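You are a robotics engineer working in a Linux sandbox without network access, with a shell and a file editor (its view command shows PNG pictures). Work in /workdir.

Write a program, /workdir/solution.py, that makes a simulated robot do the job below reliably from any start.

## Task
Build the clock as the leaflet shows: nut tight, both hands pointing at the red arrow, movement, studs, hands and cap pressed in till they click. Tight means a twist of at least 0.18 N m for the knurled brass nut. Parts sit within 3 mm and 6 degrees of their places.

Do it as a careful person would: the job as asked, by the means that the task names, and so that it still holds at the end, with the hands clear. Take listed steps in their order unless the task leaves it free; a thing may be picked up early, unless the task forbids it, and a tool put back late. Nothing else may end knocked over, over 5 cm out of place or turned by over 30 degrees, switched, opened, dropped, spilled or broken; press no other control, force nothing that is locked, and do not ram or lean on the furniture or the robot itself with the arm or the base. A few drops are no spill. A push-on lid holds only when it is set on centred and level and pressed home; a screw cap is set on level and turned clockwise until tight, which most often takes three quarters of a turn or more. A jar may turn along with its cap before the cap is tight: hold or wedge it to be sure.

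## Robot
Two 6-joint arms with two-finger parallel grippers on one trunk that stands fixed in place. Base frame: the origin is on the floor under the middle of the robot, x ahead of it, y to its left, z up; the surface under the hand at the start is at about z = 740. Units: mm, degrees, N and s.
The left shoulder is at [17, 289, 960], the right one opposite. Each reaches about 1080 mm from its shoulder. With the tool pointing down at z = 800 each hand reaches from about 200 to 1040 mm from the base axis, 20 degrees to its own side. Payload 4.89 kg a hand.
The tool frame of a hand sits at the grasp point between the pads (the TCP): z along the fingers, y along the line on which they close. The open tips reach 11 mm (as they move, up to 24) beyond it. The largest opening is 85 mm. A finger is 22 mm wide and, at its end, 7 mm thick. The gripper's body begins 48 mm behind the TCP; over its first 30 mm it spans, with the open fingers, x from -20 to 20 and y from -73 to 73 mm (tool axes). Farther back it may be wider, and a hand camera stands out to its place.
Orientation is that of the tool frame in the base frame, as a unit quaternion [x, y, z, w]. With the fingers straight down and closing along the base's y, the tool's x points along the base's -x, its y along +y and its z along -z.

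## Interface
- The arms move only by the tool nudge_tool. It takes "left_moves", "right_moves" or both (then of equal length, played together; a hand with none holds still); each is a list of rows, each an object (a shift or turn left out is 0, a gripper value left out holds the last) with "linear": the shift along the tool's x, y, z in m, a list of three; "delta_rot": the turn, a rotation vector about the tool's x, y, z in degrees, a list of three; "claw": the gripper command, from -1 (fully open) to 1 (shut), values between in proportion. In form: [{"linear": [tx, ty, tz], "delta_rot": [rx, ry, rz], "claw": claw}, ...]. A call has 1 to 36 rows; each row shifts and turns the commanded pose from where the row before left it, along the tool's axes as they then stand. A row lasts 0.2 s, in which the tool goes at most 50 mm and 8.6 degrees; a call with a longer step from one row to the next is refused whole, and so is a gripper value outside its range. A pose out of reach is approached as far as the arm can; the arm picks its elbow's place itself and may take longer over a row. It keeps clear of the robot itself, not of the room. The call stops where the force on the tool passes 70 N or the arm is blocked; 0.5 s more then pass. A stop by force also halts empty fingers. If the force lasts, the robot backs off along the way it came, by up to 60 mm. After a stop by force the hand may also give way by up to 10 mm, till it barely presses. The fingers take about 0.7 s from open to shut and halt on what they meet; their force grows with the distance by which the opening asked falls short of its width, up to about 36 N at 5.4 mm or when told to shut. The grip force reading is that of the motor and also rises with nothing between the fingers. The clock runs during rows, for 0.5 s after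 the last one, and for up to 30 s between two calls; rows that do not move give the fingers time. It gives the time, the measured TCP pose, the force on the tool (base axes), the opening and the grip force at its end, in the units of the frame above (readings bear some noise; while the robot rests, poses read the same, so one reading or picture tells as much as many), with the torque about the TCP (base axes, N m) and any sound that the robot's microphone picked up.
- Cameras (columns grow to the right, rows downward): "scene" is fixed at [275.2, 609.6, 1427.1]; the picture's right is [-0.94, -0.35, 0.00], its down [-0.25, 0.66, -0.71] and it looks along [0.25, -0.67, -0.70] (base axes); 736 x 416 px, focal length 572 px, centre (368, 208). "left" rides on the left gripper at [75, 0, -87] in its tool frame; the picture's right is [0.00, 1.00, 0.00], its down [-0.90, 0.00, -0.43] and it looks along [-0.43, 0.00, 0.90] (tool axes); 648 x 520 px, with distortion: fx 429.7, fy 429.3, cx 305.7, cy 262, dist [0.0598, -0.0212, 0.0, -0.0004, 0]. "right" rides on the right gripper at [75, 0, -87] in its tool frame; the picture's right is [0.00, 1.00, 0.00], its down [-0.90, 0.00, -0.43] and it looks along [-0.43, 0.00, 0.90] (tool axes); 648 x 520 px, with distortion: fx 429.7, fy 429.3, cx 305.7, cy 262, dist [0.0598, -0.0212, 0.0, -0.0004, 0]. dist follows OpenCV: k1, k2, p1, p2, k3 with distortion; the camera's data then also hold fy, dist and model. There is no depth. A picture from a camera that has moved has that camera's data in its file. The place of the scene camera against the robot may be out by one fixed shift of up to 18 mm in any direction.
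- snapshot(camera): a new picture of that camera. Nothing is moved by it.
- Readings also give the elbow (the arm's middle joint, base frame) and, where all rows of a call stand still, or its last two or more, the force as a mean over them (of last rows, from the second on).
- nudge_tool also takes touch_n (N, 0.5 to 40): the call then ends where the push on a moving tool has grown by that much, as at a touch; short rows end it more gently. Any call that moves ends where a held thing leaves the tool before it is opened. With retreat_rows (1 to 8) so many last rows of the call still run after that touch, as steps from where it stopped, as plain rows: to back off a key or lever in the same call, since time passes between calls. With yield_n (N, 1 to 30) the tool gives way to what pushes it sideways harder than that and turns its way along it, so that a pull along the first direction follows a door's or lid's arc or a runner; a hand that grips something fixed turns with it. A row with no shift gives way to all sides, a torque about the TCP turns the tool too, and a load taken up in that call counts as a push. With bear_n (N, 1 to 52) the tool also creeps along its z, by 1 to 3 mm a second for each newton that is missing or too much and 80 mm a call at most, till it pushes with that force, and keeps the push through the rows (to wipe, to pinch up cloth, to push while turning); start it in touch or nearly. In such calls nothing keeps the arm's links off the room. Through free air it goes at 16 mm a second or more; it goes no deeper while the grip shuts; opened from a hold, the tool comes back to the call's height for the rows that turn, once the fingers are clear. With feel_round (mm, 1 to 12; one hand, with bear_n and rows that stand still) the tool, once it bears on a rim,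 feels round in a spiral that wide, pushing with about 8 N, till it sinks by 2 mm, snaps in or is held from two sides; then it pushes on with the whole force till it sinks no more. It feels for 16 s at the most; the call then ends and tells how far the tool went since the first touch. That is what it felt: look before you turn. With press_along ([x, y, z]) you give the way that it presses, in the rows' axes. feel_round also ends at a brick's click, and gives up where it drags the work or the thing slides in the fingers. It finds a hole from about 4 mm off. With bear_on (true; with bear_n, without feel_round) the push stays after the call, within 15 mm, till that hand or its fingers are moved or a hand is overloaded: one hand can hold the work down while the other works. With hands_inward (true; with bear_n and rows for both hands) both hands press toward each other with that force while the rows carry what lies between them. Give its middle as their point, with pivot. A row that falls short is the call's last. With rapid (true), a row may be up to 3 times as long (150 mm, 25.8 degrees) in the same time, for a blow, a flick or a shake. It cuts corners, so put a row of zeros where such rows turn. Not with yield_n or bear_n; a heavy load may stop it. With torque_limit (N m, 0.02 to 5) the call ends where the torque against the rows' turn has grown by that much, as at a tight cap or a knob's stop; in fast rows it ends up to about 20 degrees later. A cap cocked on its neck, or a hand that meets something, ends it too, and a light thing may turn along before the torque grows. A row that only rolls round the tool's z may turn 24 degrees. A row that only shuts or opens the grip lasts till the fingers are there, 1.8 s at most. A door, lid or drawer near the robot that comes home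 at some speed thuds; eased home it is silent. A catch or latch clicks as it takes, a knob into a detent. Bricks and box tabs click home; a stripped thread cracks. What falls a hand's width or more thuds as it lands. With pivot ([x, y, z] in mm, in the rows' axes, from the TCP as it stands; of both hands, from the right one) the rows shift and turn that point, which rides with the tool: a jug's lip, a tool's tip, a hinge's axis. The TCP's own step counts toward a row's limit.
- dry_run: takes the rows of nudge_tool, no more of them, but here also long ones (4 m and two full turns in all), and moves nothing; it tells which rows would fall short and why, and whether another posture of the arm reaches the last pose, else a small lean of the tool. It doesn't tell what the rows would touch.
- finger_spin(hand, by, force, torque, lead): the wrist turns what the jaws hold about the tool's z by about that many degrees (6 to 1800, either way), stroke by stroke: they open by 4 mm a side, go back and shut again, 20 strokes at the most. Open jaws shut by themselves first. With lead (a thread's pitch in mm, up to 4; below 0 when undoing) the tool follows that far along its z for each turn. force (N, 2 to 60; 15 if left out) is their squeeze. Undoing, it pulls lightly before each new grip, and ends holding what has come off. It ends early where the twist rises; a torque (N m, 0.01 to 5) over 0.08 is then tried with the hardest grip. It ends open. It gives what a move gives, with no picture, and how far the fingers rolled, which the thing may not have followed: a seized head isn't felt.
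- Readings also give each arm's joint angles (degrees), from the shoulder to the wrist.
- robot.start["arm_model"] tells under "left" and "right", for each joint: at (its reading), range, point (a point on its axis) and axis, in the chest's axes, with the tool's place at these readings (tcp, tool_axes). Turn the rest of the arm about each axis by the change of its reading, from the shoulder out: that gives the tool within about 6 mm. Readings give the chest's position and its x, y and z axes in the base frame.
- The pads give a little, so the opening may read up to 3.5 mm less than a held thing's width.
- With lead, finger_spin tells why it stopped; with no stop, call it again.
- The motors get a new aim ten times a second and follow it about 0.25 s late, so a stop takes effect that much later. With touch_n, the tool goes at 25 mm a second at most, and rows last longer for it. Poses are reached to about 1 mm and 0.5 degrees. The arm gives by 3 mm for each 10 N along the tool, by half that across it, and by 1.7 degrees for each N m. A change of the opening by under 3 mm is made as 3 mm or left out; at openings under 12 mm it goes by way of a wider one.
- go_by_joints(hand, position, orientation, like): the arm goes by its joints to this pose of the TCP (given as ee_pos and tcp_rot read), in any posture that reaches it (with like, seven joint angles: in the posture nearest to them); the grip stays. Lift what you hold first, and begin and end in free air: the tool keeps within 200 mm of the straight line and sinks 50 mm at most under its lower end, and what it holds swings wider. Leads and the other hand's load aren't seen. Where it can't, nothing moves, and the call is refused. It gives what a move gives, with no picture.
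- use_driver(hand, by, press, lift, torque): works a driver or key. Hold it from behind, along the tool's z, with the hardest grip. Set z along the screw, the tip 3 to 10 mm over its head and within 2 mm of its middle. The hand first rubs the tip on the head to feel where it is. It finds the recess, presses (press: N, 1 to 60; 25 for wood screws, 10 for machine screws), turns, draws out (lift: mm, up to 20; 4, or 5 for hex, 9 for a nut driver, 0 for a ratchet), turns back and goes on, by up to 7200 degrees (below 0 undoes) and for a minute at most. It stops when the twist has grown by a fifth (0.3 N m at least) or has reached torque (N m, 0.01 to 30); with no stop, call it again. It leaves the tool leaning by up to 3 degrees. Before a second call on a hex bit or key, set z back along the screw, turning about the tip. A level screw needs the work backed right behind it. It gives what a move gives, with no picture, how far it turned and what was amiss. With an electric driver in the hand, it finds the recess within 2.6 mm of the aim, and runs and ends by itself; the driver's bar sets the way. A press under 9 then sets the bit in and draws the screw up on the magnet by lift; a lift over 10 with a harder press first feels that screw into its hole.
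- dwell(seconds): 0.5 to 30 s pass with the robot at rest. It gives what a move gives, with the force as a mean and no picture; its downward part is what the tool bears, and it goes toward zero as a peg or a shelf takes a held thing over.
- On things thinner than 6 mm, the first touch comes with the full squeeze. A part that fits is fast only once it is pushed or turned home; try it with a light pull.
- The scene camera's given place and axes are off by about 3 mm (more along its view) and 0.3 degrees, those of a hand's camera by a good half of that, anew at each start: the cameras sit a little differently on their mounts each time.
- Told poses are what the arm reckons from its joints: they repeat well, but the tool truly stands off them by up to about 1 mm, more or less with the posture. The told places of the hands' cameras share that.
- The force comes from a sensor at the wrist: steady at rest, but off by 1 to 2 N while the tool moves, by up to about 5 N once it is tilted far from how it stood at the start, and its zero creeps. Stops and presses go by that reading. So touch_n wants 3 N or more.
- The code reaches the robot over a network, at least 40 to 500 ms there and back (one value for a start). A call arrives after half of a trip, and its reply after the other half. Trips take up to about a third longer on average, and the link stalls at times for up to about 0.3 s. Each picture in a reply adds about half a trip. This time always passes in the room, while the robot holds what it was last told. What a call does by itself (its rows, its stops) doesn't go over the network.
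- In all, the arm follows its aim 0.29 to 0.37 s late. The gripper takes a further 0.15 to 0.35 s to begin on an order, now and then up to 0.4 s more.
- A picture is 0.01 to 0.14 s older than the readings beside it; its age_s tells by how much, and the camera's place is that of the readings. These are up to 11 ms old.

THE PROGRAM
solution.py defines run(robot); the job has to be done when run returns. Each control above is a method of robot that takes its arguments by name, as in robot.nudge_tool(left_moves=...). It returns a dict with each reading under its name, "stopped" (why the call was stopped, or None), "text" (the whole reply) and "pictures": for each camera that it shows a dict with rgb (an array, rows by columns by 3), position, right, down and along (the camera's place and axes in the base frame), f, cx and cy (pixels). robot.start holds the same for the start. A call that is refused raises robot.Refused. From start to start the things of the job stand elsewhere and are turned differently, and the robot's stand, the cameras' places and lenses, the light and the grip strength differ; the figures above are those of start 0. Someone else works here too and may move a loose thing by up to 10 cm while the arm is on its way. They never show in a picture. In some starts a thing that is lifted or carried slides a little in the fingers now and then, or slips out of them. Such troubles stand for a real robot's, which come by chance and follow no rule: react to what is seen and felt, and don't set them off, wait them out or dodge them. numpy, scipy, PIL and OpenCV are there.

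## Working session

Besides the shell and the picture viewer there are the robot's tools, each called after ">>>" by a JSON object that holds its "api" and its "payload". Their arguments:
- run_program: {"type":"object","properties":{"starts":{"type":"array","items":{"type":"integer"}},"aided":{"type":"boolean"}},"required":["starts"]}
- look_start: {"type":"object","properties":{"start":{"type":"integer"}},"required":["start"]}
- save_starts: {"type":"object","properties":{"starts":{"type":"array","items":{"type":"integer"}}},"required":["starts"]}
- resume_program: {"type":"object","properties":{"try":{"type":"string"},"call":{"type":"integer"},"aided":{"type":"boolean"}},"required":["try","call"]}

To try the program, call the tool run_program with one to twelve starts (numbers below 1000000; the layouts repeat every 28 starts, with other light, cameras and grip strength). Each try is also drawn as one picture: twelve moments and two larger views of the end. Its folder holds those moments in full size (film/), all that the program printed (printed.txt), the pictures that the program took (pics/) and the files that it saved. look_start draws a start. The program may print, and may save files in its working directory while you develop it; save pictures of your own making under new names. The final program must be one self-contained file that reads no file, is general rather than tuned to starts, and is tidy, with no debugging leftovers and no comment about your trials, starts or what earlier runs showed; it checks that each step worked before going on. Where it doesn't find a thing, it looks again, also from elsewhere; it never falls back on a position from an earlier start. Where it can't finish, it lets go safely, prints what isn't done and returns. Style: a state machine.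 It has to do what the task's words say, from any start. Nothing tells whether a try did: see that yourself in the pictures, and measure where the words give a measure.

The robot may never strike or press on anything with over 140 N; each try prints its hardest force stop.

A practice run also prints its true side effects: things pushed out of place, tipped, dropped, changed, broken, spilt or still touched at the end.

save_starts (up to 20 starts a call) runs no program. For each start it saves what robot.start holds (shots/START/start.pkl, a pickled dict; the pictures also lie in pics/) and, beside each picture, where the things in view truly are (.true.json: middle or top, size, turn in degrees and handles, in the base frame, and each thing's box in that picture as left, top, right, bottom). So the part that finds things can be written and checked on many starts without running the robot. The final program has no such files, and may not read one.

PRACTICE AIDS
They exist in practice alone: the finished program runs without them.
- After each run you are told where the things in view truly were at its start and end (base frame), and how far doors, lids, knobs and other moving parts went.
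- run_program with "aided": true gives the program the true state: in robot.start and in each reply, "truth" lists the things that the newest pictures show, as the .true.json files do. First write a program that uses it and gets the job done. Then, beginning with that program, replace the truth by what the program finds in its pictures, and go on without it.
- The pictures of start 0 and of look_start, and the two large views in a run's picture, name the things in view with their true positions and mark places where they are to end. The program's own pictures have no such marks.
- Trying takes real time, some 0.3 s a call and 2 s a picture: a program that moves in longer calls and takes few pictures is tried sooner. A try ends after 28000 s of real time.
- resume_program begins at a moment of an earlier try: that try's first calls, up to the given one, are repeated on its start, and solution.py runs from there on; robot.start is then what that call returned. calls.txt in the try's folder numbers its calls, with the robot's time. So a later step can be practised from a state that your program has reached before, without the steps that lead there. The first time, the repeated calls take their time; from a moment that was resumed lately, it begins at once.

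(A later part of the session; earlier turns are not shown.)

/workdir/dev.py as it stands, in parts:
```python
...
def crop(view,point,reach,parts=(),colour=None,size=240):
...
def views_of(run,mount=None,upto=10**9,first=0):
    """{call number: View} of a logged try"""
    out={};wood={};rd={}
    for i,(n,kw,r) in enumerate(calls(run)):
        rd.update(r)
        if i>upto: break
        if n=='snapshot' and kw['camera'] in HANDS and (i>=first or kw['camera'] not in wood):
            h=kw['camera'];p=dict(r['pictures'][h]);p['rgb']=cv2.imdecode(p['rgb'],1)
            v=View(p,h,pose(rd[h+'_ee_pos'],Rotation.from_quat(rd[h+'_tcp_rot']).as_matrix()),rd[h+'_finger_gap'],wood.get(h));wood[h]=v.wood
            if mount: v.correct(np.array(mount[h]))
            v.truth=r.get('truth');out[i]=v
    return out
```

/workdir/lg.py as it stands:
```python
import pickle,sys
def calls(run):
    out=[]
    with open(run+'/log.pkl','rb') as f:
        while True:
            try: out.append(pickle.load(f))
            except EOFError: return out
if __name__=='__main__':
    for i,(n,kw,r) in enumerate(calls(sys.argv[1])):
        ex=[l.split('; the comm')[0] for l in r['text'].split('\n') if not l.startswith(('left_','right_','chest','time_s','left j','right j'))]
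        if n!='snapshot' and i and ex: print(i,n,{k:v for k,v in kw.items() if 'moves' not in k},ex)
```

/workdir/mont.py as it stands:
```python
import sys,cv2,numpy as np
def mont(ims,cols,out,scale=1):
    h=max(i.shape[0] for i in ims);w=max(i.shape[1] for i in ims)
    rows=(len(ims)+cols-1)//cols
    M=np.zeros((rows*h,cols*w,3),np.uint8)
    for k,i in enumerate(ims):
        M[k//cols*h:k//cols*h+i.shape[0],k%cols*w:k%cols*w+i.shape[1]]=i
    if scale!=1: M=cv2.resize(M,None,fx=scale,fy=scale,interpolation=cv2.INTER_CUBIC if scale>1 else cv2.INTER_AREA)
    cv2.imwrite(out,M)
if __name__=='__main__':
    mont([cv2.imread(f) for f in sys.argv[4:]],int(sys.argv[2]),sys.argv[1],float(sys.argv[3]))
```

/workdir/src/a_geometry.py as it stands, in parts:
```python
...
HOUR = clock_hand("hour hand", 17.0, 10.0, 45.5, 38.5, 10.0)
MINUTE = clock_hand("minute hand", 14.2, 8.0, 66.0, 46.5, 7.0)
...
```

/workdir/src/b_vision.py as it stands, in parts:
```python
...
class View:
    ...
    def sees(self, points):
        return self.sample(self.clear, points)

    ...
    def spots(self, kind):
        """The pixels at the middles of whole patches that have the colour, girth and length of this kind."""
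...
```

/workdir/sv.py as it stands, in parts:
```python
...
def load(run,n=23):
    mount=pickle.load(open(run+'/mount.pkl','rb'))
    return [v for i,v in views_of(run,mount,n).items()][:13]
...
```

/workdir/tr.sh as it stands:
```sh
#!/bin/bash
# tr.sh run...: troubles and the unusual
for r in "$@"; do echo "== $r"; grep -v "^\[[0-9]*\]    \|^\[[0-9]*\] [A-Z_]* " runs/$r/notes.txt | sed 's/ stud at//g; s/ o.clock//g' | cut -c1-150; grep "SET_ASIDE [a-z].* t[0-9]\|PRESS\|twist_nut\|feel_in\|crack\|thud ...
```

View /workdir/runs/024_start0/film.png

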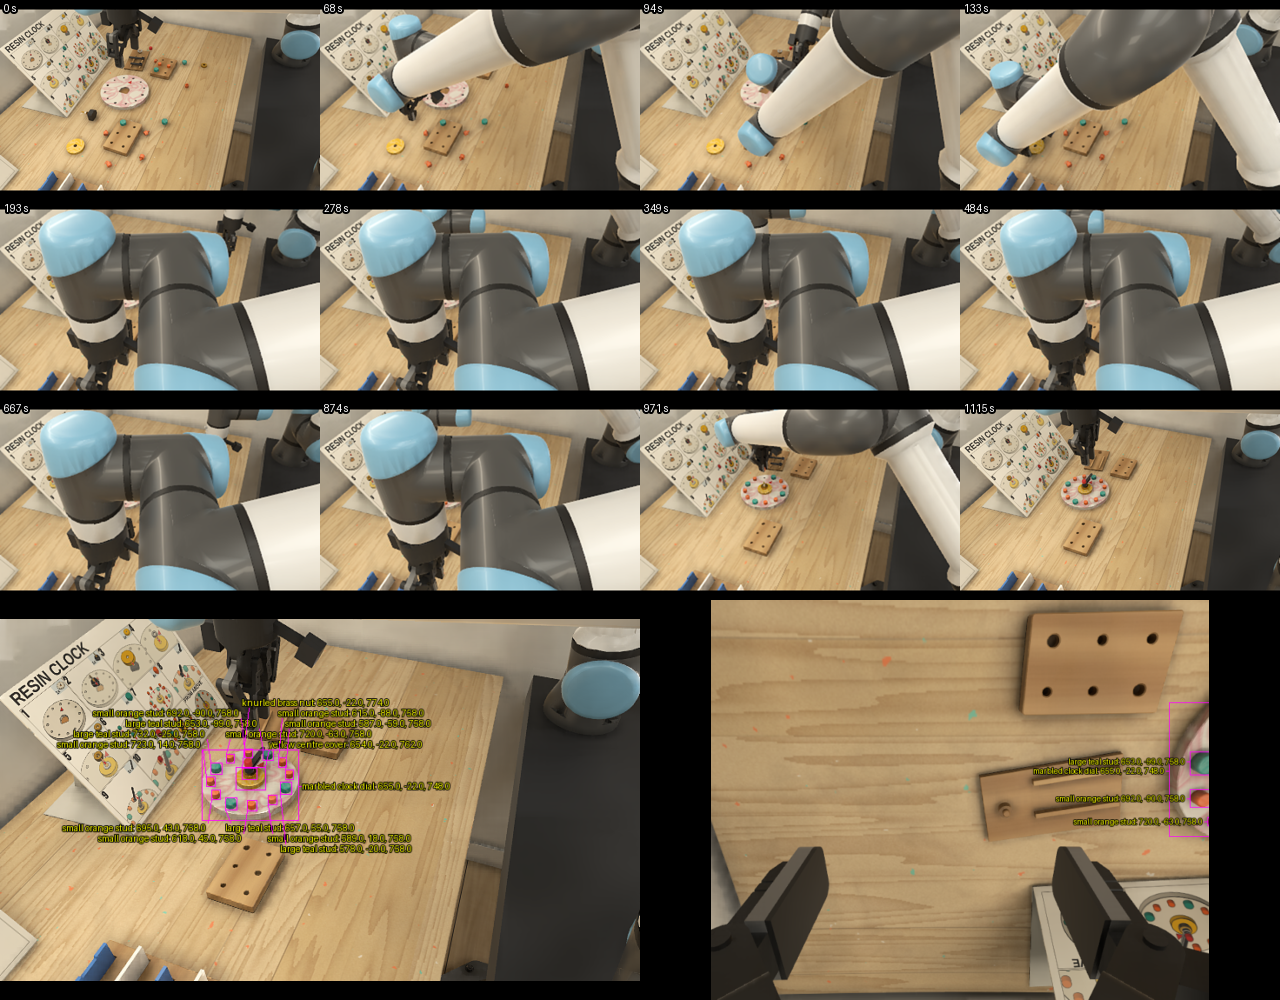

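```bash
cd /workdir; cat > endv.py <<'E'
# endv.py RUN...: the last picture of each try, cut to the dial
import sys,re
from dev import *
ims=[]
for run in sys.argv[1:]:
    L=calls('runs/'+run); c=[i for i,(n,k,r) in enumerate(L) if n=='snapshot'][-2:]
    for i in c[-1:] if len(sys.argv)>4 else c:
        im=cv2.imdecode(list(L[i][2]['pictures'].values())[0]['rgb'],1)[60:440,110:500,::-1].copy()
        cv2.putText(im,run[4:],(5,22),0,0.7,(0,0,255),2); ims.append(im)
mont(ims,min(4,len(ims)),'v/m.png',1 if len(ims)<5 else 0.8)
E
python3 endv.py 024_start0 024_start1
```

```text
(no output)
```

View /workdir/v/m.png

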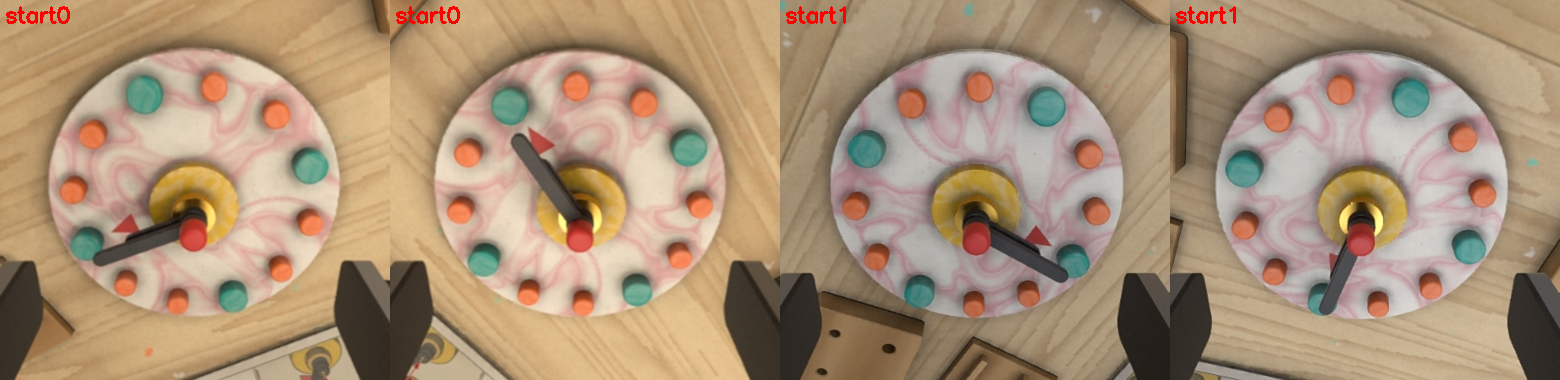

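>>> {"api": "run_program", "payload": {"starts": [35,43,16,27,13,4,9,11], "aided": true}}

```text
start 35: the program ran to its end; ended at 988 s after 535 calls; force stops 0; side effects: none; picture: runs/025_start35/film.png
truly, at the start (base frame, mm): marbled clock dial middle [695.0, -23.0, 748.0], turned 19.0 degrees; yellow centre cover middle [778.0, 255.0, 745.0], turned -178.0 degrees; steel washer middle [784.0, -287.0, 758.0], turned -90.0 degrees; small orange stud middle [645.0, 276.0, 748.0], turned 19.0 degrees; large teal stud middle [548.0, 132.0, 750.0], turned 2.0 degrees; small orange stud middle [596.0, 147.0, 748.0], turned -52.0 degrees; small orange stud middle [676.0, 239.0, 760.0], turned -92.0 degrees; small orange stud middle [675.0, 197.0, 760.0], turned -92.0 degrees; large teal stud middle [674.0, 156.0, 760.0], turned -92.0 degrees; small orange stud middle [588.0, -175.0, 748.0], turned 111.0 degrees; small orange stud middle [607.0, -231.0, 748.0], turned 57.0 degrees; large teal stud middle [566.0, -321.0, 750.0], turned 27.0 degrees; large teal stud middle [683.0, -178.0, 760.0], turned -90.0 degrees; small orange stud middle [683.0, -220.0, 760.0], turned -90.0 degrees; small orange stud middle [659.0, -341.0, 750.0], turned -142.0 degrees; clock movement middle [764.0, 149.0, 766.0], turned -67.0 degrees
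truly, at the end (base frame, mm): marbled clock dial middle [693.0, -23.0, 748.0], turned 20.0 degrees; yellow centre cover middle [693.0, -22.0, 762.0], turned 175.0 degrees; steel washer middle [693.0, -22.0, 769.0], turned -72.0 degrees; small orange stud middle [679.0, -98.0, 758.0], turned 99.0 degrees; large teal stud middle [719.0, -95.0, 758.0], turned -8.0 degrees; small orange stud middle [617.0, -9.0, 758.0], turned 122.0 degrees; small orange stud middle [769.0, -36.0, 758.0], turned -117.0 degrees; small orange stud middle [743.0, 36.0, 758.0], turned -103.0 degrees; large teal stud middle [765.0, 3.0, 758.0], turned -87.0 degrees; small orange stud middle [752.0, -72.0, 758.0], turned -87.0 degrees; small orange stud middle [634.0, 27.0, 758.0], turned 108.0 degrees; large teal stud middle [620.0, -49.0, 758.0], turned 62.0 degrees; large teal stud middle [667.0, 50.0, 758.0], turned -85.0 degrees; small orange stud middle [707.0, 53.0, 758.0], turned -70.0 degrees; small orange stud middle [643.0, -81.0, 758.0], turned -138.0 degrees; clock movement middle [693.0, -23.0, 773.0], turned 19.0 degrees
real time 1554 s, cpu 149 s

start 43: the program ran to its end; ended at 1079 s after 510 calls; force stops 0; side effects: none; picture: runs/025_start43/film.png
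truly, at the start (base frame, mm): marbled clock dial middle [577.0, 47.0, 748.0], turned 0.0 degrees; yellow centre cover middle [800.0, 314.0, 745.0], turned -6.0 degrees; steel washer middle [810.0, -223.0, 758.0], turned -85.0 degrees; small orange stud middle [587.0, 320.0, 747.0], turned 143.0 degrees; large teal stud middle [590.0, 236.0, 760.0], turned -79.0 degrees; small orange stud middle [598.0, 195.0, 760.0], turned -79.0 degrees; small orange stud middle [607.0, 350.0, 748.0], turned 14.0 degrees; small orange stud middle [631.0, 244.0, 760.0], turned -79.0 degrees; large teal stud middle [639.0, 203.0, 760.0], turned -79.0 degrees; small orange stud middle [561.0, -88.0, 748.0], turned -52.0 degrees; small orange stud middle [591.0, -170.0, 760.0], turned -90.0 degrees; large teal stud middle [478.0, -205.0, 750.0], turned 105.0 degrees; large teal stud middle [633.0, -128.0, 760.0], turned -90.0 degrees; small orange stud middle [633.0, -170.0, 760.0], turned -90.0 degrees; small orange stud middle [642.0, -251.0, 748.0], turned 71.0 degrees; clock movement middle [799.0, 171.0, 758.0], turned -22.0 degrees
truly, at the end (base frame, mm): marbled clock dial middle [575.0, 48.0, 748.0], turned 0.0 degrees; yellow centre cover middle [574.0, 48.0, 762.0], turned -6.0 degrees; small orange stud middle [536.0, 114.0, 758.0], turned 13.0 degrees; large teal stud middle [576.0, -29.0, 758.0], turned -94.0 degrees; small orange stud middle [613.0, 115.0, 758.0], turned -79.0 degrees; small orange stud middle [508.0, 86.0, 758.0], turned 110.0 degrees; small orange stud middle [642.0, 87.0, 758.0], turned -94.0 degrees; large teal stud middle [575.0, 125.0, 758.0], turned -78.0 degrees; small orange stud middle [537.0, -19.0, 758.0], turned -111.0 degrees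; small orange stud middle [642.0, 10.0, 758.0], turned -90.0 degrees; large teal stud middle [498.0, 47.0, 758.0], turned 121.0 degrees; large teal stud middle [652.0, 48.0, 758.0], turned -89.0 degrees; small orange stud middle [614.0, -19.0, 758.0], turned -73.0 degrees; small orange stud middle [509.0, 9.0, 758.0], turned -105.0 degrees; knurled brass nut middle [575.0, 48.0, 774.0], turned -178.0 degrees; short hour hand middle [575.0, 67.0, 782.0], turned 0.0 degrees
real time 1617 s, cpu 132 s

start 16: the program ran to its end; ended at 1144 s after 528 calls; force stops 0; side effects: none; picture: runs/025_start16/film.png
truly, at the start (base frame, mm): marbled clock dial middle [834.0, -37.0, 748.0], turned -96.0 degrees; yellow centre cover middle [837.0, 180.0, 745.0], turned 30.0 degrees; steel washer middle [856.0, -288.0, 758.0], turned -90.0 degrees; small orange stud middle [603.0, 217.0, 748.0], turned -151.0 degrees; large teal stud middle [606.0, 171.0, 750.0], turned -115.0 degrees; small orange stud middle [645.0, 28.0, 748.0], turned -56.0 degrees; small orange stud middle [715.0, 272.0, 760.0], turned -66.0 degrees; small orange stud middle [732.0, 233.0, 760.0], turned -66.0 degrees; large teal stud middle [749.0, 195.0, 760.0], turned -66.0 degrees; small orange stud middle [637.0, -128.0, 748.0], turned -38.0 degrees; small orange stud middle [609.0, -235.0, 748.0], turned 25.0 degrees; large teal stud middle [656.0, -251.0, 750.0], turned 89.0 degrees; large teal stud middle [737.0, -181.0, 760.0], turned -91.0 degrees; small orange stud middle [737.0, -223.0, 760.0], turned -91.0 degrees; small orange stud middle [690.0, -362.0, 750.0], turned -73.0 degrees; clock movement middle [733.0, 107.0, 766.0], turned -71.0 degrees
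truly, at the end (base frame, mm): marbled clock dial middle [833.0, -35.0, 748.0], turned -96.0 degrees; yellow centre cover middle [833.0, -35.0, 762.0], turned 24.0 degrees; steel washer middle [833.0, -34.0, 769.0], turned -73.0 degrees; small orange stud middle [878.0, 28.0, 758.0], turned -134.0 degrees; large teal stud middle [756.0, -27.0, 758.0], turned -120.0 degrees; small orange stud middle [763.0, -67.0, 758.0], turned 48.0 degrees; small orange stud middle [788.0, -98.0, 758.0], turned -72.0 degrees; small orange stud middle [865.0, -105.0, 758.0], turned 140.0 degrees; large teal stud middle [825.0, -112.0, 758.0], turned 48.0 degrees; small orange stud middle [770.0, 10.0, 758.0], turned -63.0 degrees; small orange stud middle [801.0, 35.0, 758.0], turned -116.0 degrees; large teal stud middle [840.0, 42.0, 758.0], turned -29.0 degrees; large teal stud middle [909.0, -42.0, 758.0], turned 159.0 degrees; small orange stud middle [895.0, -80.0, 758.0], turned -80.0 degrees; small orange stud middle [903.0, -3.0, 758.0], turned -127.0 degrees; knurled brass nut middle [833.0, -35.0, 774.0], turned 5.0 degrees
real time 1774 s, cpu 144 s

start 27: the program ran to its end; ended at 1076 s after 587 calls; force stops 0; side effects: none; picture: runs/025_start27/film.png
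truly, at the start (base frame, mm): marbled clock dial middle [816.0, -75.0, 748.0], turned 92.0 degrees; yellow centre cover middle [839.0, 243.0, 745.0], turned -139.0 degrees; steel washer middle [849.0, -321.0, 758.0], turned -88.0 degrees; small orange stud middle [650.0, 235.0, 748.0], turned 162.0 degrees; large teal stud middle [686.0, 168.0, 760.0], turned -84.0 degrees; small orange stud middle [644.0, -2.0, 748.0], turned 83.0 degrees; small orange stud middle [724.0, 213.0, 760.0], turned -84.0 degrees; small orange stud middle [728.0, 172.0, 760.0], turned -84.0 degrees; large teal stud middle [621.0, -45.0, 750.0], turned 44.0 degrees; small orange stud middle [600.0, -210.0, 748.0], turned 97.0 degrees; small orange stud middle [645.0, -249.0, 748.0], turned 11.0 degrees; large teal stud middle [569.0, -333.0, 750.0], turned 163.0 degrees; large teal stud middle [741.0, -227.0, 760.0], turned -92.0 degrees; small orange stud middle [740.0, -269.0, 760.0], turned -92.0 degrees; small orange stud middle [700.0, -348.0, 750.0], turned 167.0 degrees; clock movement middle [856.0, 96.0, 758.0], turned 157.0 degrees
truly, at the end (base frame, mm): marbled clock dial middle [816.0, -75.0, 748.0], turned 92.0 degrees; yellow centre cover middle [816.0, -75.0, 762.0], turned -152.0 degrees; small orange stud middle [751.0, -116.0, 758.0], turned 29.0 degrees; large teal stud middle [893.0, -72.0, 758.0], turned 38.0 degrees; small orange stud middle [881.0, -34.0, 758.0], turned 60.0 degrees; small orange stud middle [852.0, -7.0, 758.0], turned -97.0 degrees; small orange stud middle [775.0, -10.0, 758.0], turned -82.0 degrees; large teal stud middle [813.0, 2.0, 758.0], turned 46.0 degrees; small orange stud middle [857.0, -140.0, 758.0], turned 96.0 degrees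; small orange stud middle [884.0, -111.0, 758.0], turned 35.0 degrees; large teal stud middle [819.0, -152.0, 758.0], turned 180.0 degrees; large teal stud middle [739.0, -78.0, 758.0], turned -89.0 degrees; small orange stud middle [748.0, -39.0, 758.0], turned -74.0 degrees; small orange stud middle [780.0, -143.0, 758.0], turned -85.0 degrees; clock movement middle [816.0, -75.0, 773.0], turned 93.0 degrees; knurled brass nut middle [816.0, -75.0, 774.0], turned 36.0 degrees
real time 1632 s, cpu 187 s

start 13: the program ran to its end; ended at 1073 s after 553 calls; force stops 0; side effects: none; picture: runs/025_start13/film.png
truly, at the start (base frame, mm): marbled clock dial middle [804.0, -40.0, 748.0], turned 179.0 degrees; yellow centre cover middle [802.0, 235.0, 745.0], turned 134.0 degrees; steel washer middle [785.0, -330.0, 758.0], turned -104.0 degrees; small orange stud middle [639.0, 280.0, 748.0], turned 161.0 degrees; large teal stud middle [517.0, 108.0, 750.0], turned 161.0 degrees; small orange stud middle [588.0, 141.0, 748.0], turned 97.0 degrees; small orange stud middle [668.0, 259.0, 748.0], turned 120.0 degrees; small orange stud middle [722.0, 168.0, 748.0], turned -59.0 degrees; large teal stud middle [683.0, 138.0, 760.0], turned -90.0 degrees; small orange stud middle [572.0, -188.0, 750.0], turned 175.0 degrees; small orange stud middle [625.0, -263.0, 760.0], turned -88.0 degrees; large teal stud middle [535.0, -151.0, 750.0], turned 168.0 degrees; large teal stud middle [661.0, -77.0, 750.0], turned 70.0 degrees; small orange stud middle [667.0, -262.0, 760.0], turned -88.0 degrees; small orange stud middle [668.0, -304.0, 760.0], turned -88.0 degrees; clock movement middle [654.0, 24.0, 758.0], turned -46.0 degrees
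truly, at the end (base frame, mm): marbled clock dial middle [803.0, -40.0, 748.0], turned 178.0 degrees; yellow centre cover middle [803.0, -40.0, 762.0], turned 117.0 degrees; small orange stud middle [871.0, -4.0, 758.0], turned 13.0 degrees; large teal stud middle [806.0, 37.0, 758.0], turned 159.0 degrees; small orange stud middle [844.0, 25.0, 758.0], turned 122.0 degrees; small orange stud middle [840.0, -108.0, 758.0], turned 3.0 degrees; small orange stud middle [869.0, -81.0, 758.0], turned 138.0 degrees; large teal stud middle [726.0, -38.0, 758.0], turned -107.0 degrees; small orange stud middle [767.0, 27.0, 758.0], turned -87.0 degrees; small orange stud middle [736.0, -77.0, 758.0], turned -29.0 degrees; large teal stud middle [880.0, -43.0, 758.0], turned -123.0 degrees; large teal stud middle [801.0, -117.0, 758.0], turned 69.0 degrees; small orange stud middle [763.0, -106.0, 758.0], turned -90.0 degrees; small orange stud middle [738.0, 0.0, 758.0], turned -74.0 degrees; knurled brass nut middle [803.0, -40.0, 774.0], turned 18.0 degrees; short hour hand middle [803.0, -59.0, 782.0], turned 178.0 degrees
real time 1624 s, cpu 139 s

start 4: the program ran to its end; ended at 970 s after 497 calls; force stops 0; side effects: none; picture: runs/025_start4/film.png
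truly, at the start (base frame, mm): marbled clock dial middle [634.0, 36.0, 748.0], turned -86.0 degrees; yellow centre cover middle [738.0, 285.0, 745.0], turned -94.0 degrees; steel washer middle [685.0, -234.0, 758.0], turned -95.0 degrees; small orange stud middle [551.0, 318.0, 748.0], turned -42.0 degrees; large teal stud middle [496.0, 264.0, 760.0], turned -119.0 degrees; small orange stud middle [498.0, 155.0, 748.0], turned 44.0 degrees; small orange stud middle [712.0, 293.0, 758.0], turned -130.0 degrees; small orange stud middle [568.0, 232.0, 748.0], turned -164.0 degrees; large teal stud middle [633.0, 219.0, 750.0], turned 44.0 degrees; small orange stud middle [539.0, -115.0, 748.0], turned -143.0 degrees; small orange stud middle [487.0, -191.0, 748.0], turned 91.0 degrees; large teal stud middle [562.0, -281.0, 750.0], turned 178.0 degrees; large teal stud middle [598.0, -144.0, 760.0], turned -90.0 degrees; small orange stud middle [598.0, -186.0, 760.0], turned -90.0 degrees; small orange stud middle [599.0, -228.0, 760.0], turned -90.0 degrees; clock movement middle [716.0, 199.0, 758.0], turned 0.0 degrees
truly, at the end (base frame, mm): marbled clock dial middle [632.0, 36.0, 748.0], turned -88.0 degrees; yellow centre cover middle [631.0, 36.0, 762.0], turned -109.0 degrees; steel washer middle [631.0, 35.0, 769.0], turned -98.0 degrees; small orange stud middle [591.0, 101.0, 758.0], turned 113.0 degrees; large teal stud middle [555.0, 33.0, 758.0], turned -132.0 degrees; small orange stud middle [596.0, -32.0, 758.0], turned 116.0 degrees; small orange stud middle [668.0, 104.0, 758.0], turned 120.0 degrees; small orange stud middle [567.0, -5.0, 758.0], turned 62.0 degrees; large teal stud middle [709.0, 39.0, 758.0], turned 30.0 degrees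; small orange stud middle [697.0, 77.0, 758.0], turned -166.0 degrees; small orange stud middle [564.0, 72.0, 758.0], turned -157.0 degrees; large teal stud middle [629.0, 113.0, 758.0], turned 179.0 degrees; large teal stud middle [635.0, -41.0, 758.0], turned -87.0 degrees; small orange stud middle [700.0, 0.0, 758.0], turned -88.0 degrees; small orange stud middle [673.0, -29.0, 758.0], turned -87.0 degrees; clock movement middle [632.0, 36.0, 773.0], turned -88.0 degrees
real time 1453 s, cpu 138 s

start 9: the program ran to its end; ended at 1273 s after 557 calls; force stops 0; side effects: none; picture: runs/025_start9/film.png
truly, at the start (base frame, mm): marbled clock dial middle [741.0, 36.0, 748.0], turned 86.0 degrees; yellow centre cover middle [774.0, 321.0, 745.0], turned -81.0 degrees; steel washer middle [776.0, -227.0, 758.0], turned -96.0 degrees; small orange stud middle [629.0, 272.0, 760.0], turned -89.0 degrees; large teal stud middle [630.0, 230.0, 760.0], turned -89.0 degrees; small orange stud middle [570.0, 194.0, 748.0], turned 61.0 degrees; small orange stud middle [752.0, 313.0, 758.0], turned 14.0 degrees; small orange stud middle [720.0, 226.0, 748.0], turned 157.0 degrees; large teal stud middle [755.0, 181.0, 750.0], turned -137.0 degrees; small orange stud middle [595.0, -116.0, 748.0], turned 58.0 degrees; small orange stud middle [599.0, -190.0, 748.0], turned -169.0 degrees; large teal stud middle [589.0, -241.0, 750.0], turned -83.0 degrees; large teal stud middle [694.0, -109.0, 760.0], turned -91.0 degrees; small orange stud middle [693.0, -151.0, 760.0], turned -91.0 degrees; small orange stud middle [705.0, -269.0, 750.0], turned 39.0 degrees; clock movement middle [818.0, 205.0, 758.0], turned -88.0 degrees
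truly, at the end (base frame, mm): marbled clock dial middle [739.0, 38.0, 748.0], turned 86.0 degrees; yellow centre cover middle [739.0, 38.0, 762.0], turned -86.0 degrees; small orange stud middle [706.0, 107.0, 758.0], turned -93.0 degrees; large teal stud middle [816.0, 32.0, 758.0], turned -93.0 degrees; small orange stud middle [773.0, -32.0, 758.0], turned 99.0 degrees; small orange stud middle [783.0, 101.0, 758.0], turned 108.0 degrees; small orange stud middle [809.0, 71.0, 758.0], turned 61.0 degrees; large teal stud middle [663.0, 43.0, 758.0], turned -140.0 degrees; small orange stud middle [803.0, -6.0, 758.0], turned -64.0 degrees; small orange stud middle [670.0, 4.0, 758.0], turned -131.0 degrees; large teal stud middle [734.0, -39.0, 758.0], turned -72.0 degrees; large teal stud middle [745.0, 115.0, 758.0], turned -80.0 degrees; small orange stud middle [676.0, 81.0, 758.0], turned -80.0 degrees; small orange stud middle [696.0, -26.0, 758.0], turned 92.0 degrees; knurled brass nut middle [739.0, 38.0, 774.0], turned 100.0 degrees; short hour hand middle [721.0, 39.0, 782.0], turned 86.0 degrees
real time 1890 s, cpu 169 s

start 11: the program ran to its end; ended at 1349 s after 617 calls; force stops 0; side effects: none; picture: runs/025_start11/film.png
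truly, at the start (base frame, mm): marbled clock dial middle [589.0, -16.0, 748.0], turned 85.0 degrees; yellow centre cover middle [750.0, 37.0, 745.0], turned -139.0 degrees; steel washer middle [788.0, -293.0, 758.0], turned -98.0 degrees; small orange stud middle [525.0, 207.0, 748.0], turned -79.0 degrees; large teal stud middle [589.0, 187.0, 760.0], turned -77.0 degrees; small orange stud middle [526.0, 156.0, 748.0], turned 92.0 degrees; small orange stud middle [658.0, 297.0, 748.0], turned -66.0 degrees; small orange stud middle [663.0, 199.0, 748.0], turned -180.0 degrees; large teal stud middle [640.0, 156.0, 760.0], turned -77.0 degrees; small orange stud middle [600.0, -167.0, 748.0], turned 67.0 degrees; small orange stud middle [522.0, -232.0, 750.0], turned -146.0 degrees; large teal stud middle [567.0, -298.0, 759.0], turned -5.0 degrees; large teal stud middle [666.0, -186.0, 750.0], turned -96.0 degrees; small orange stud middle [670.0, -226.0, 748.0], turned 106.0 degrees; small orange stud middle [666.0, -279.0, 750.0], turned 105.0 degrees; clock movement middle [733.0, 191.0, 766.0], turned -85.0 degrees
truly, at the end (base frame, mm): marbled clock dial middle [589.0, -16.0, 748.0], turned 85.0 degrees; yellow centre cover middle [589.0, -16.0, 762.0], turned -144.0 degrees; steel washer middle [589.0, -17.0, 769.0], turned -93.0 degrees; small orange stud middle [659.0, 16.0, 758.0], turned 47.0 degrees; large teal stud middle [596.0, 60.0, 758.0], turned -82.0 degrees; small orange stud middle [526.0, 28.0, 758.0], turned 135.0 degrees; small orange stud middle [622.0, -86.0, 758.0], turned 120.0 degrees; small orange stud middle [519.0, -49.0, 758.0], turned 165.0 degrees; large teal stud middle [512.0, -10.0, 758.0], turned -97.0 degrees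; small orange stud middle [545.0, -79.0, 758.0], turned -61.0 degrees; small orange stud middle [633.0, 47.0, 758.0], turned -73.0 degrees; large teal stud middle [582.0, -93.0, 758.0], turned -45.0 degrees; large teal stud middle [666.0, -23.0, 758.0], turned 56.0 degrees; small orange stud middle [557.0, 53.0, 758.0], turned 176.0 degrees; small orange stud middle [652.0, -61.0, 758.0], turned 100.0 degrees; knurled brass nut middle [589.0, -16.0, 774.0], turned 154.0 degrees
real time 1920 s, cpu 153 s
```

```bash
cd /workdir; R=$(cd runs; ls -d 025_*); ./tr.sh $R; python3 endv.py $R; for r in $R; do grep "fit_seat.*hand" runs/$r/notes.txt | tail -2 | awk '{printf "%s %s %s %s | ", $3,$5,$6,$8}'; echo; done
```

```text
== 025_start11
[84] nut: the fingers closed to 0 mm, not to 28 mm
[214] teal 6: the fingers closed to 0 mm, not to 9 mm
[616] The clock is built.
[38] feel_in [-0.2, -0.2, -7.4] | snap | sank z788.4;[161] twist_nut True 0.21;[163] PRESS nut t379;[201] feel_in [-0.5, -0.4, 0.1] z783.3;[237] SET_ASIDE teal 6 t534;[264] feel_in [-0.4, 0.4, -6.0] | snap | sank z781.8;[277] SET_ASIDE teal 9 t613;[384] feel_in [-0.2, 0.4, -6.2] | snap | sank z783.2;[436] feel_in [-0.4, -0.7, -0.1] z785.7;[476] SET_ASIDE orange 10 t1055;[516] SET_ASIDE orange 11 t1136;[568] PRESS hour hand t1245;[591] feel_in [-0.1, 0.3, -11.9] | snap | sank z810.2;
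== 025_start13
[202] teal 6: a move was stopped: stopped in row 8 (right hand): the held thing left the tool
[476] hour hand: it has shifted in the fingers
[478] hour hand: it slipped out of the fingers
[552] The clock is built.
[46] feel_in [0.2, -0.1, -6.7] | snap | sank z790.5;[145] twist_nut True 0.32;[147] PRESS nut t308;[228] feel_in [0.0, -0.6, 0.0] z783.0;[330] feel_in [-0.6, -0.5, -6.1] | snap | sank z783.1;[356] feel_in [-0.1, -0.3, -5.9] | snap | sank z783.8;[382] feel_in [-0.2, 0.0, -5.9] | snap | sank z783.5;[395] SET_ASIDE orange 10 t786;[436] SET_ASIDE orange 11 t859;[477] SET_ASIDE hour hand t932;[527] feel_in [-1.0, -1.0, -1.1] | snap | sank z811.5;
== 025_start16
[424] orange 11: a hand didn't get to its place
[527] The clock is built.
[38] feel_in [-0.8, 0.5, -0.2] z790.4;[135] twist_nut True 0.27;[137] PRESS nut t323;[175] feel_in [-0.5, 0.2, -5.9] | snap | sank z785.2;[207] SET_ASIDE teal 9 t464;[234] feel_in [-1.0, 0.9, -6.9] | snap | sank z784.1;[270] feel_in [-1.0, 0.5, -6.8] | snap | sank z784.1;[342] feel_in [-0.3, 0.3, -5.9] | snap | sank z782.4;[368] feel_in [-0.6, 0.3, -0.1] z788.1;[374] feel_in [-0.1, -0.2, -5.8] | snap | sank z787.2;[424] SET_ASIDE orange 11 t925;[501] feel_in [-0.1, -0.4, 0.0] z813.2;
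== 025_start27
[386] orange 10: the fingers closed to 0 mm, not to 6 mm
[419] orange 10: a hand didn't get to its place
[500] hour hand: none is in sight that can be grasped
[516] hour hand: the finger tips find its seat -4 mm off its height
[586] The clock is built.
[33] SET_ASIDE movement t73;[60] feel_in [-0.2, -0.6, 0.0] z791.8;[162] twist_nut True 0.32;[164] PRESS nut t334;[321] feel_in [-0.7, 0.3, -6.0] | snap | sank z782.2;[419] SET_ASIDE orange 10 t786;[462] SET_ASIDE orange 11 t857;[511] PRESS hour hand t934;[543] feel_in [-0.7, -0.2, -6.5] | snap | sank z803.7;[562] feel_in [-0.3, -0.9, -11.5] | snap | sank z811.9;
== 025_start35
[52] cover: it has shifted in the fingers
[54] cover: it slipped out of the fingers
[437] orange 11: the orange stud isn't where it was seen
[534] The clock is built.
[53] SET_ASIDE cover t109;[165] twist_nut True 0.25;[167] PRESS nut t343;[224] feel_in [-0.7, -0.3, -6.0] | snap | sank z782.2;[297] feel_in [-0.2, -0.8, -1.1] | snap | sank z782.2;[375] feel_in [0.5, -0.2, -0.1] z786.0;[389] SET_ASIDE orange 10 t730;[416] feel_in [-0.9, -2.3, -1.1] | snap | sank z782.8;[429] SET_ASIDE orange 11 t797;[471] feel_in [-3.2, -0.2, -1.1] | snap | sank z782.8;
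== 025_start4
[458] hour hand: none is in sight that can be grasped
[474] hour hand: the finger tips find its seat -4 mm off its height
[485] hour hand: the dial isn't in sight
[496] Not done: hour hand, minute hand, cap
[46] feel_in [-0.6, 0.0, -0.1] z791.1;[60] SET_ASIDE cover t157;[162] twist_nut True 0.28;[164] PRESS nut t364;[302] feel_in [-2.1, -2.3, -1.0] | snap | sank z782.6;[328] feel_in [-0.4, -0.3, -5.9] | snap | sank z783.3;[354] feel_in [-0.6, 0.0, -5.8] | snap | sank z783.7;[380] feel_in [0.0, -1.0, -6.3] | snap | sank z784.5;[406] feel_in [0.1, -0.3, -5.9] | snap | sank z782.4;[419] SET_ASIDE orange 11 t818;[446] feel_in [-0.3, -0.4, 0.0] z783.5;[469] PRESS hour hand t920;
== 025_start43
[457] minute hand: none is in sight that can be grasped
[509] The clock is built.
[46] feel_in [-0.3, 0.1, -6.8] | snap | sank z789.8;[143] twist_nut True 0.27;[145] PRESS nut t331;[219] feel_in [-0.3, -0.2, 0.0] z783.0;[292] feel_in [0.0, -0.3, -6.4] | snap | sank z781.6;[359] SET_ASIDE orange 10 t755;[386] feel_in [0.2, -1.2, -6.3] | snap | sank z782.0;[399] SET_ASIDE orange 11 t835;[431] feel_in [-0.4, 0.2, -5.9] | snap | sank z782.4;[484] feel_in [-0.3, -0.1, 0.0] z812.5;
== 025_start9
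[59] movement: it doesn't go into its seat
[556] The clock is built.
[46] feel_in [-0.1, 0.4, -0.6] z795.8;[52] feel_in [-7.8, -4.9, 0.9] z796.7;[58] feel_in [-2.7, -2.0, 0.3] z796.2;[60] SET_ASIDE movement t179;[90] feel_in [0.5, -0.1, -6.2] | snap | sank z788.8;[103] SET_ASIDE cover t295;[205] twist_nut True 0.22;[207] PRESS nut t527;[245] feel_in [-0.8, -0.5, -1.0] | snap | sank z781.8;[263] feel_in [-1.7, 1.4, -1.1] | snap | sank z782.1;[281] feel_in [-0.2, -0.8, 0.0] z784.2;[400] feel_in [-0.2, -0.4, -0.1] z783.9;[427] feel_in [-0.7, 0.2, -6.6] | snap | sank z782.7;[466] SET_ASIDE orange 11 t1080;[512] feel_in [-0.1, -0.5, -6.4] | snap | sank z802.4;
hour m0.38 d0.4 2.8 | minute m0.31 d0.2 0.5 | 
hour m0.35 d1.2 -2.1 | minute m0.30 d0.0 -0.7 | 
hour m0.37 d1.3 -0.8 | minute m0.32 d0.5 -0.9 | 
hour m0.38 d0.2 1.7 | minute m0.30 d0.3 1.2 | 
hour m0.30 d1.2 1.3 | minute m0.31 d0.2 0.0 | 

hour m0.31 d1.0 1.2 | minute m0.28 d0.3 -0.6 | 
hour m0.39 d0.2 -1.3 | minute m0.32 d0.2 -0.0 | 
```

View /workdir/v/m.png

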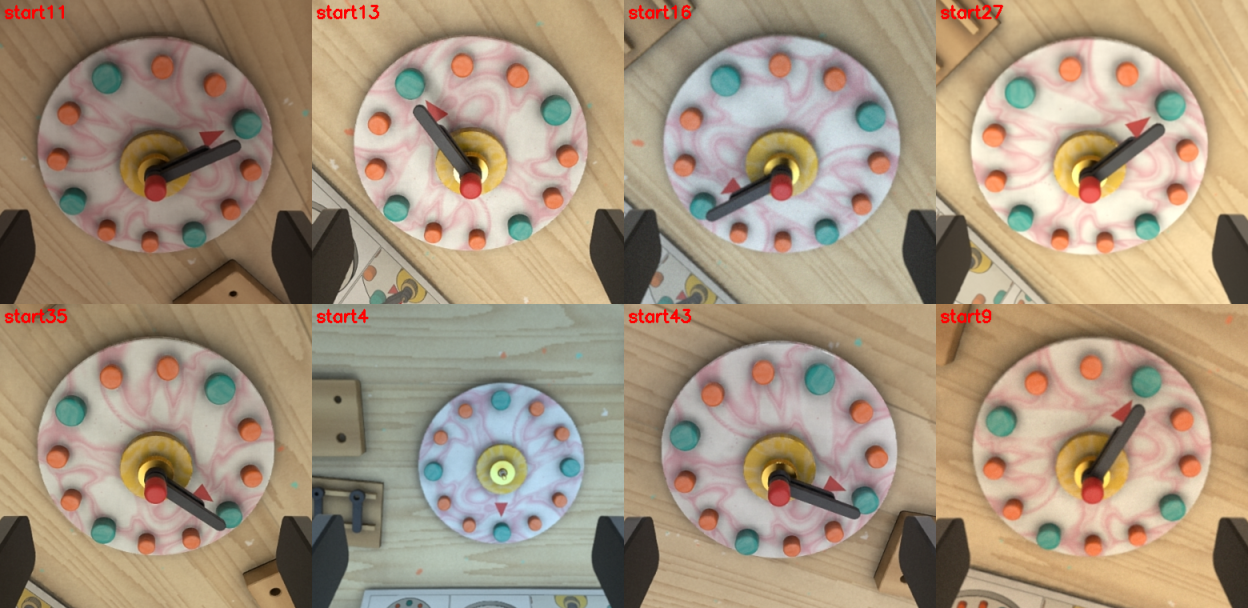

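```bash
cd /workdir; sed -n 45,58p src/b_vision.py; for r in 025_start4 025_start27 025_start43; do grep take_stock runs/$r/notes.txt | sed 's/\(ora\|tea\)([^)]*) *//g' | cut -c1-260; done; cat > t.py <<'E'
from dev import *
import pickle
ims=[]
for run,pt in (('025_start4',(680,-170,758)),('025_start27',(830,-245,758)),('025_start43',(785,-150,758))):
    m=pickle.load(open(f'runs/{run}/mount.pkl','rb'))
    vs=views_of('runs/'+run,m,23)
    pt=np.array(pt,float)
    c=sorted([(np.linalg.norm(v.position-pt),i) for i,v in vs.items() if v.sees(pt)])
    print([(round(d),i,vs[i].hand) for d,i in c],vs[c[0][1]].wood)
    for _,i in c[:4]:
        im=crop(vs[i],pt,75,colour='dark',size=330); cv2.putText(im,'%d %d %d'%(i,len(list(vs[i].spots(HOUR))),len(list(vs[i].spots(MINUTE)))),(5,20),0,0.7,(0,0,255),2); ims.append(im)
    ims+=[ims[-1]*0]*(-len(ims)%4)
mont(ims,4,'v/m.png')
E
python3 t.py
```

```text
    """One picture of a hand's camera, freed of distortion, with the place it was taken from."""

    def __init__(self, picture, hand, tool, gap, wood=None):
        self.hand, self.tool, self.gap = hand, tool, gap
        self.lens = np.array([[picture["f"], 0, picture["cx"]],
                              [0, picture["fy"], picture["cy"]], [0, 0, 1.0]])
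        rgb = cv2.undistort(np.ascontiguousarray(picture["rgb"]), self.lens,
                            np.array(picture["dist"], float))
        self.rgb = cv2.GaussianBlur(rgb.astype(np.float32), (0, 0), 0.7)
        self.told = pose(picture["position"], frame(np.array(picture["along"], float),
                                                    np.array(picture["right"], float)))
        self.correct(np.zeros(6))
        self.logs = log_colours(self.rgb)
        self.wood = np.median(self.logs[:, self.clear_pixels(8)], axis=1) if wood is None else wood
[23]    take_stock dial [633.9  35.8 739.8] b3.4 racks 2 rest True n=19 cov(738,284,5 t0 m0.20) mov(698,194,17 t90 m0.25) cap(629,-340,6 t0 m0.12) nut(478,-319,4 t0 m0.08) hou(666,-129,19 t0 m0.18) min(662,-175,19 t0 m0.22) was(684,-233,18 t0 m0.04) cpu40
[469]    take_stock dial [631.1  35.  740.6] b2.0 racks 2 rest True n=3 cap(629,-339,6 t0 m0.07) hou(666,-129,19 t0 m0.17) min(662,-175,19 t0 m0.21) cpu5
[496]    take_stock dial [630.7  35.2 741. ] b2.2 racks 2 rest True n=3 cap(629,-340,6 t0 m0.10) hou(667,-129,19 t0 m0.22) min(662,-176,19 t0 m0.18)
[23]    take_stock dial [815.4 -75.1 739.3] b-177.9 racks 2 rest True n=19 cov(838,242,5 t0 m0.10) mov(873,93,17 t90 m0.24) cap(741,-416,6 t0 m0.06) nut(593,-398,4 t0 m0.05) hou(817,-220,19 t0 m0.16) min(819,-264,19 t0 m0.16) was(848,-320,18 t0 m0.07) cpu37
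[399]    take_stock dial [814.7 -74.6 739.5] b-177.5 racks 2 rest True n=5 cap(740,-414,8 t90 m0.12) hou(817,-220,19 t0 m0.14) min(819,-265,19 t0 m0.11) cpu4
[434]    take_stock dial [814.6 -73.6 738.7] b-177.7 racks 2 rest True n=5 cap(740,-416,6 t0 m0.08) hou(816,-220,19 t0 m0.16) min(818,-265,19 t0 m0.17) cpu4
[511]    take_stock dial [814.4 -74.6 739.7] b-177.6 racks 2 rest True n=3 cap(741,-417,6 t0 m0.07) hou(817,-220,19 t0 m0.17) min(819,-265,19 t0 m0.18) cpu4
[527]    take_stock dial [814.5 -74.5 739.5] b-177.8 racks 2 rest True n=3 cap(740,-414,8 t90 m0.11) hou(817,-220,19 t0 m0.16) min(819,-265,19 t0 m0.10) cpu3
[23]    take_stock dial [577.   47.2 739.8] b90.3 racks 2 rest True n=19 cov(799,313,5 t0 m0.08) mov(780,172,17 t90 m0.23) cap(540,-266,7 t0 m0.07) nut(706,-212,4 t0 m0.11) hou(773,-124,18 t0 m0.16) min(777,-169,20 t0 m0.19) was(809,-224,18 t0 m0.04) cpu39
[468]    take_stock dial [575.1  47.6 740.5] b90.4 racks 2 rest True n=2 cap(540,-266,6 t0 m0.07) min(777,-169,20 t0 m0.16)
[(379, 9, 'right'), (387, 19, 'left'), (388, 6, 'right'), (451, 3, 'right')] [-0.03  0.12  5.05]
[(318, 21, 'left'), (352, 19, 'left'), (387, 9, 'right'), (447, 6, 'right')] [0.13 0.3  5.21]
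[(386, 9, 'right'), (431, 6, 'right'), (465, 21, 'left'), (481, 11, 'right')] [0.15 0.25 5.1 ]
```

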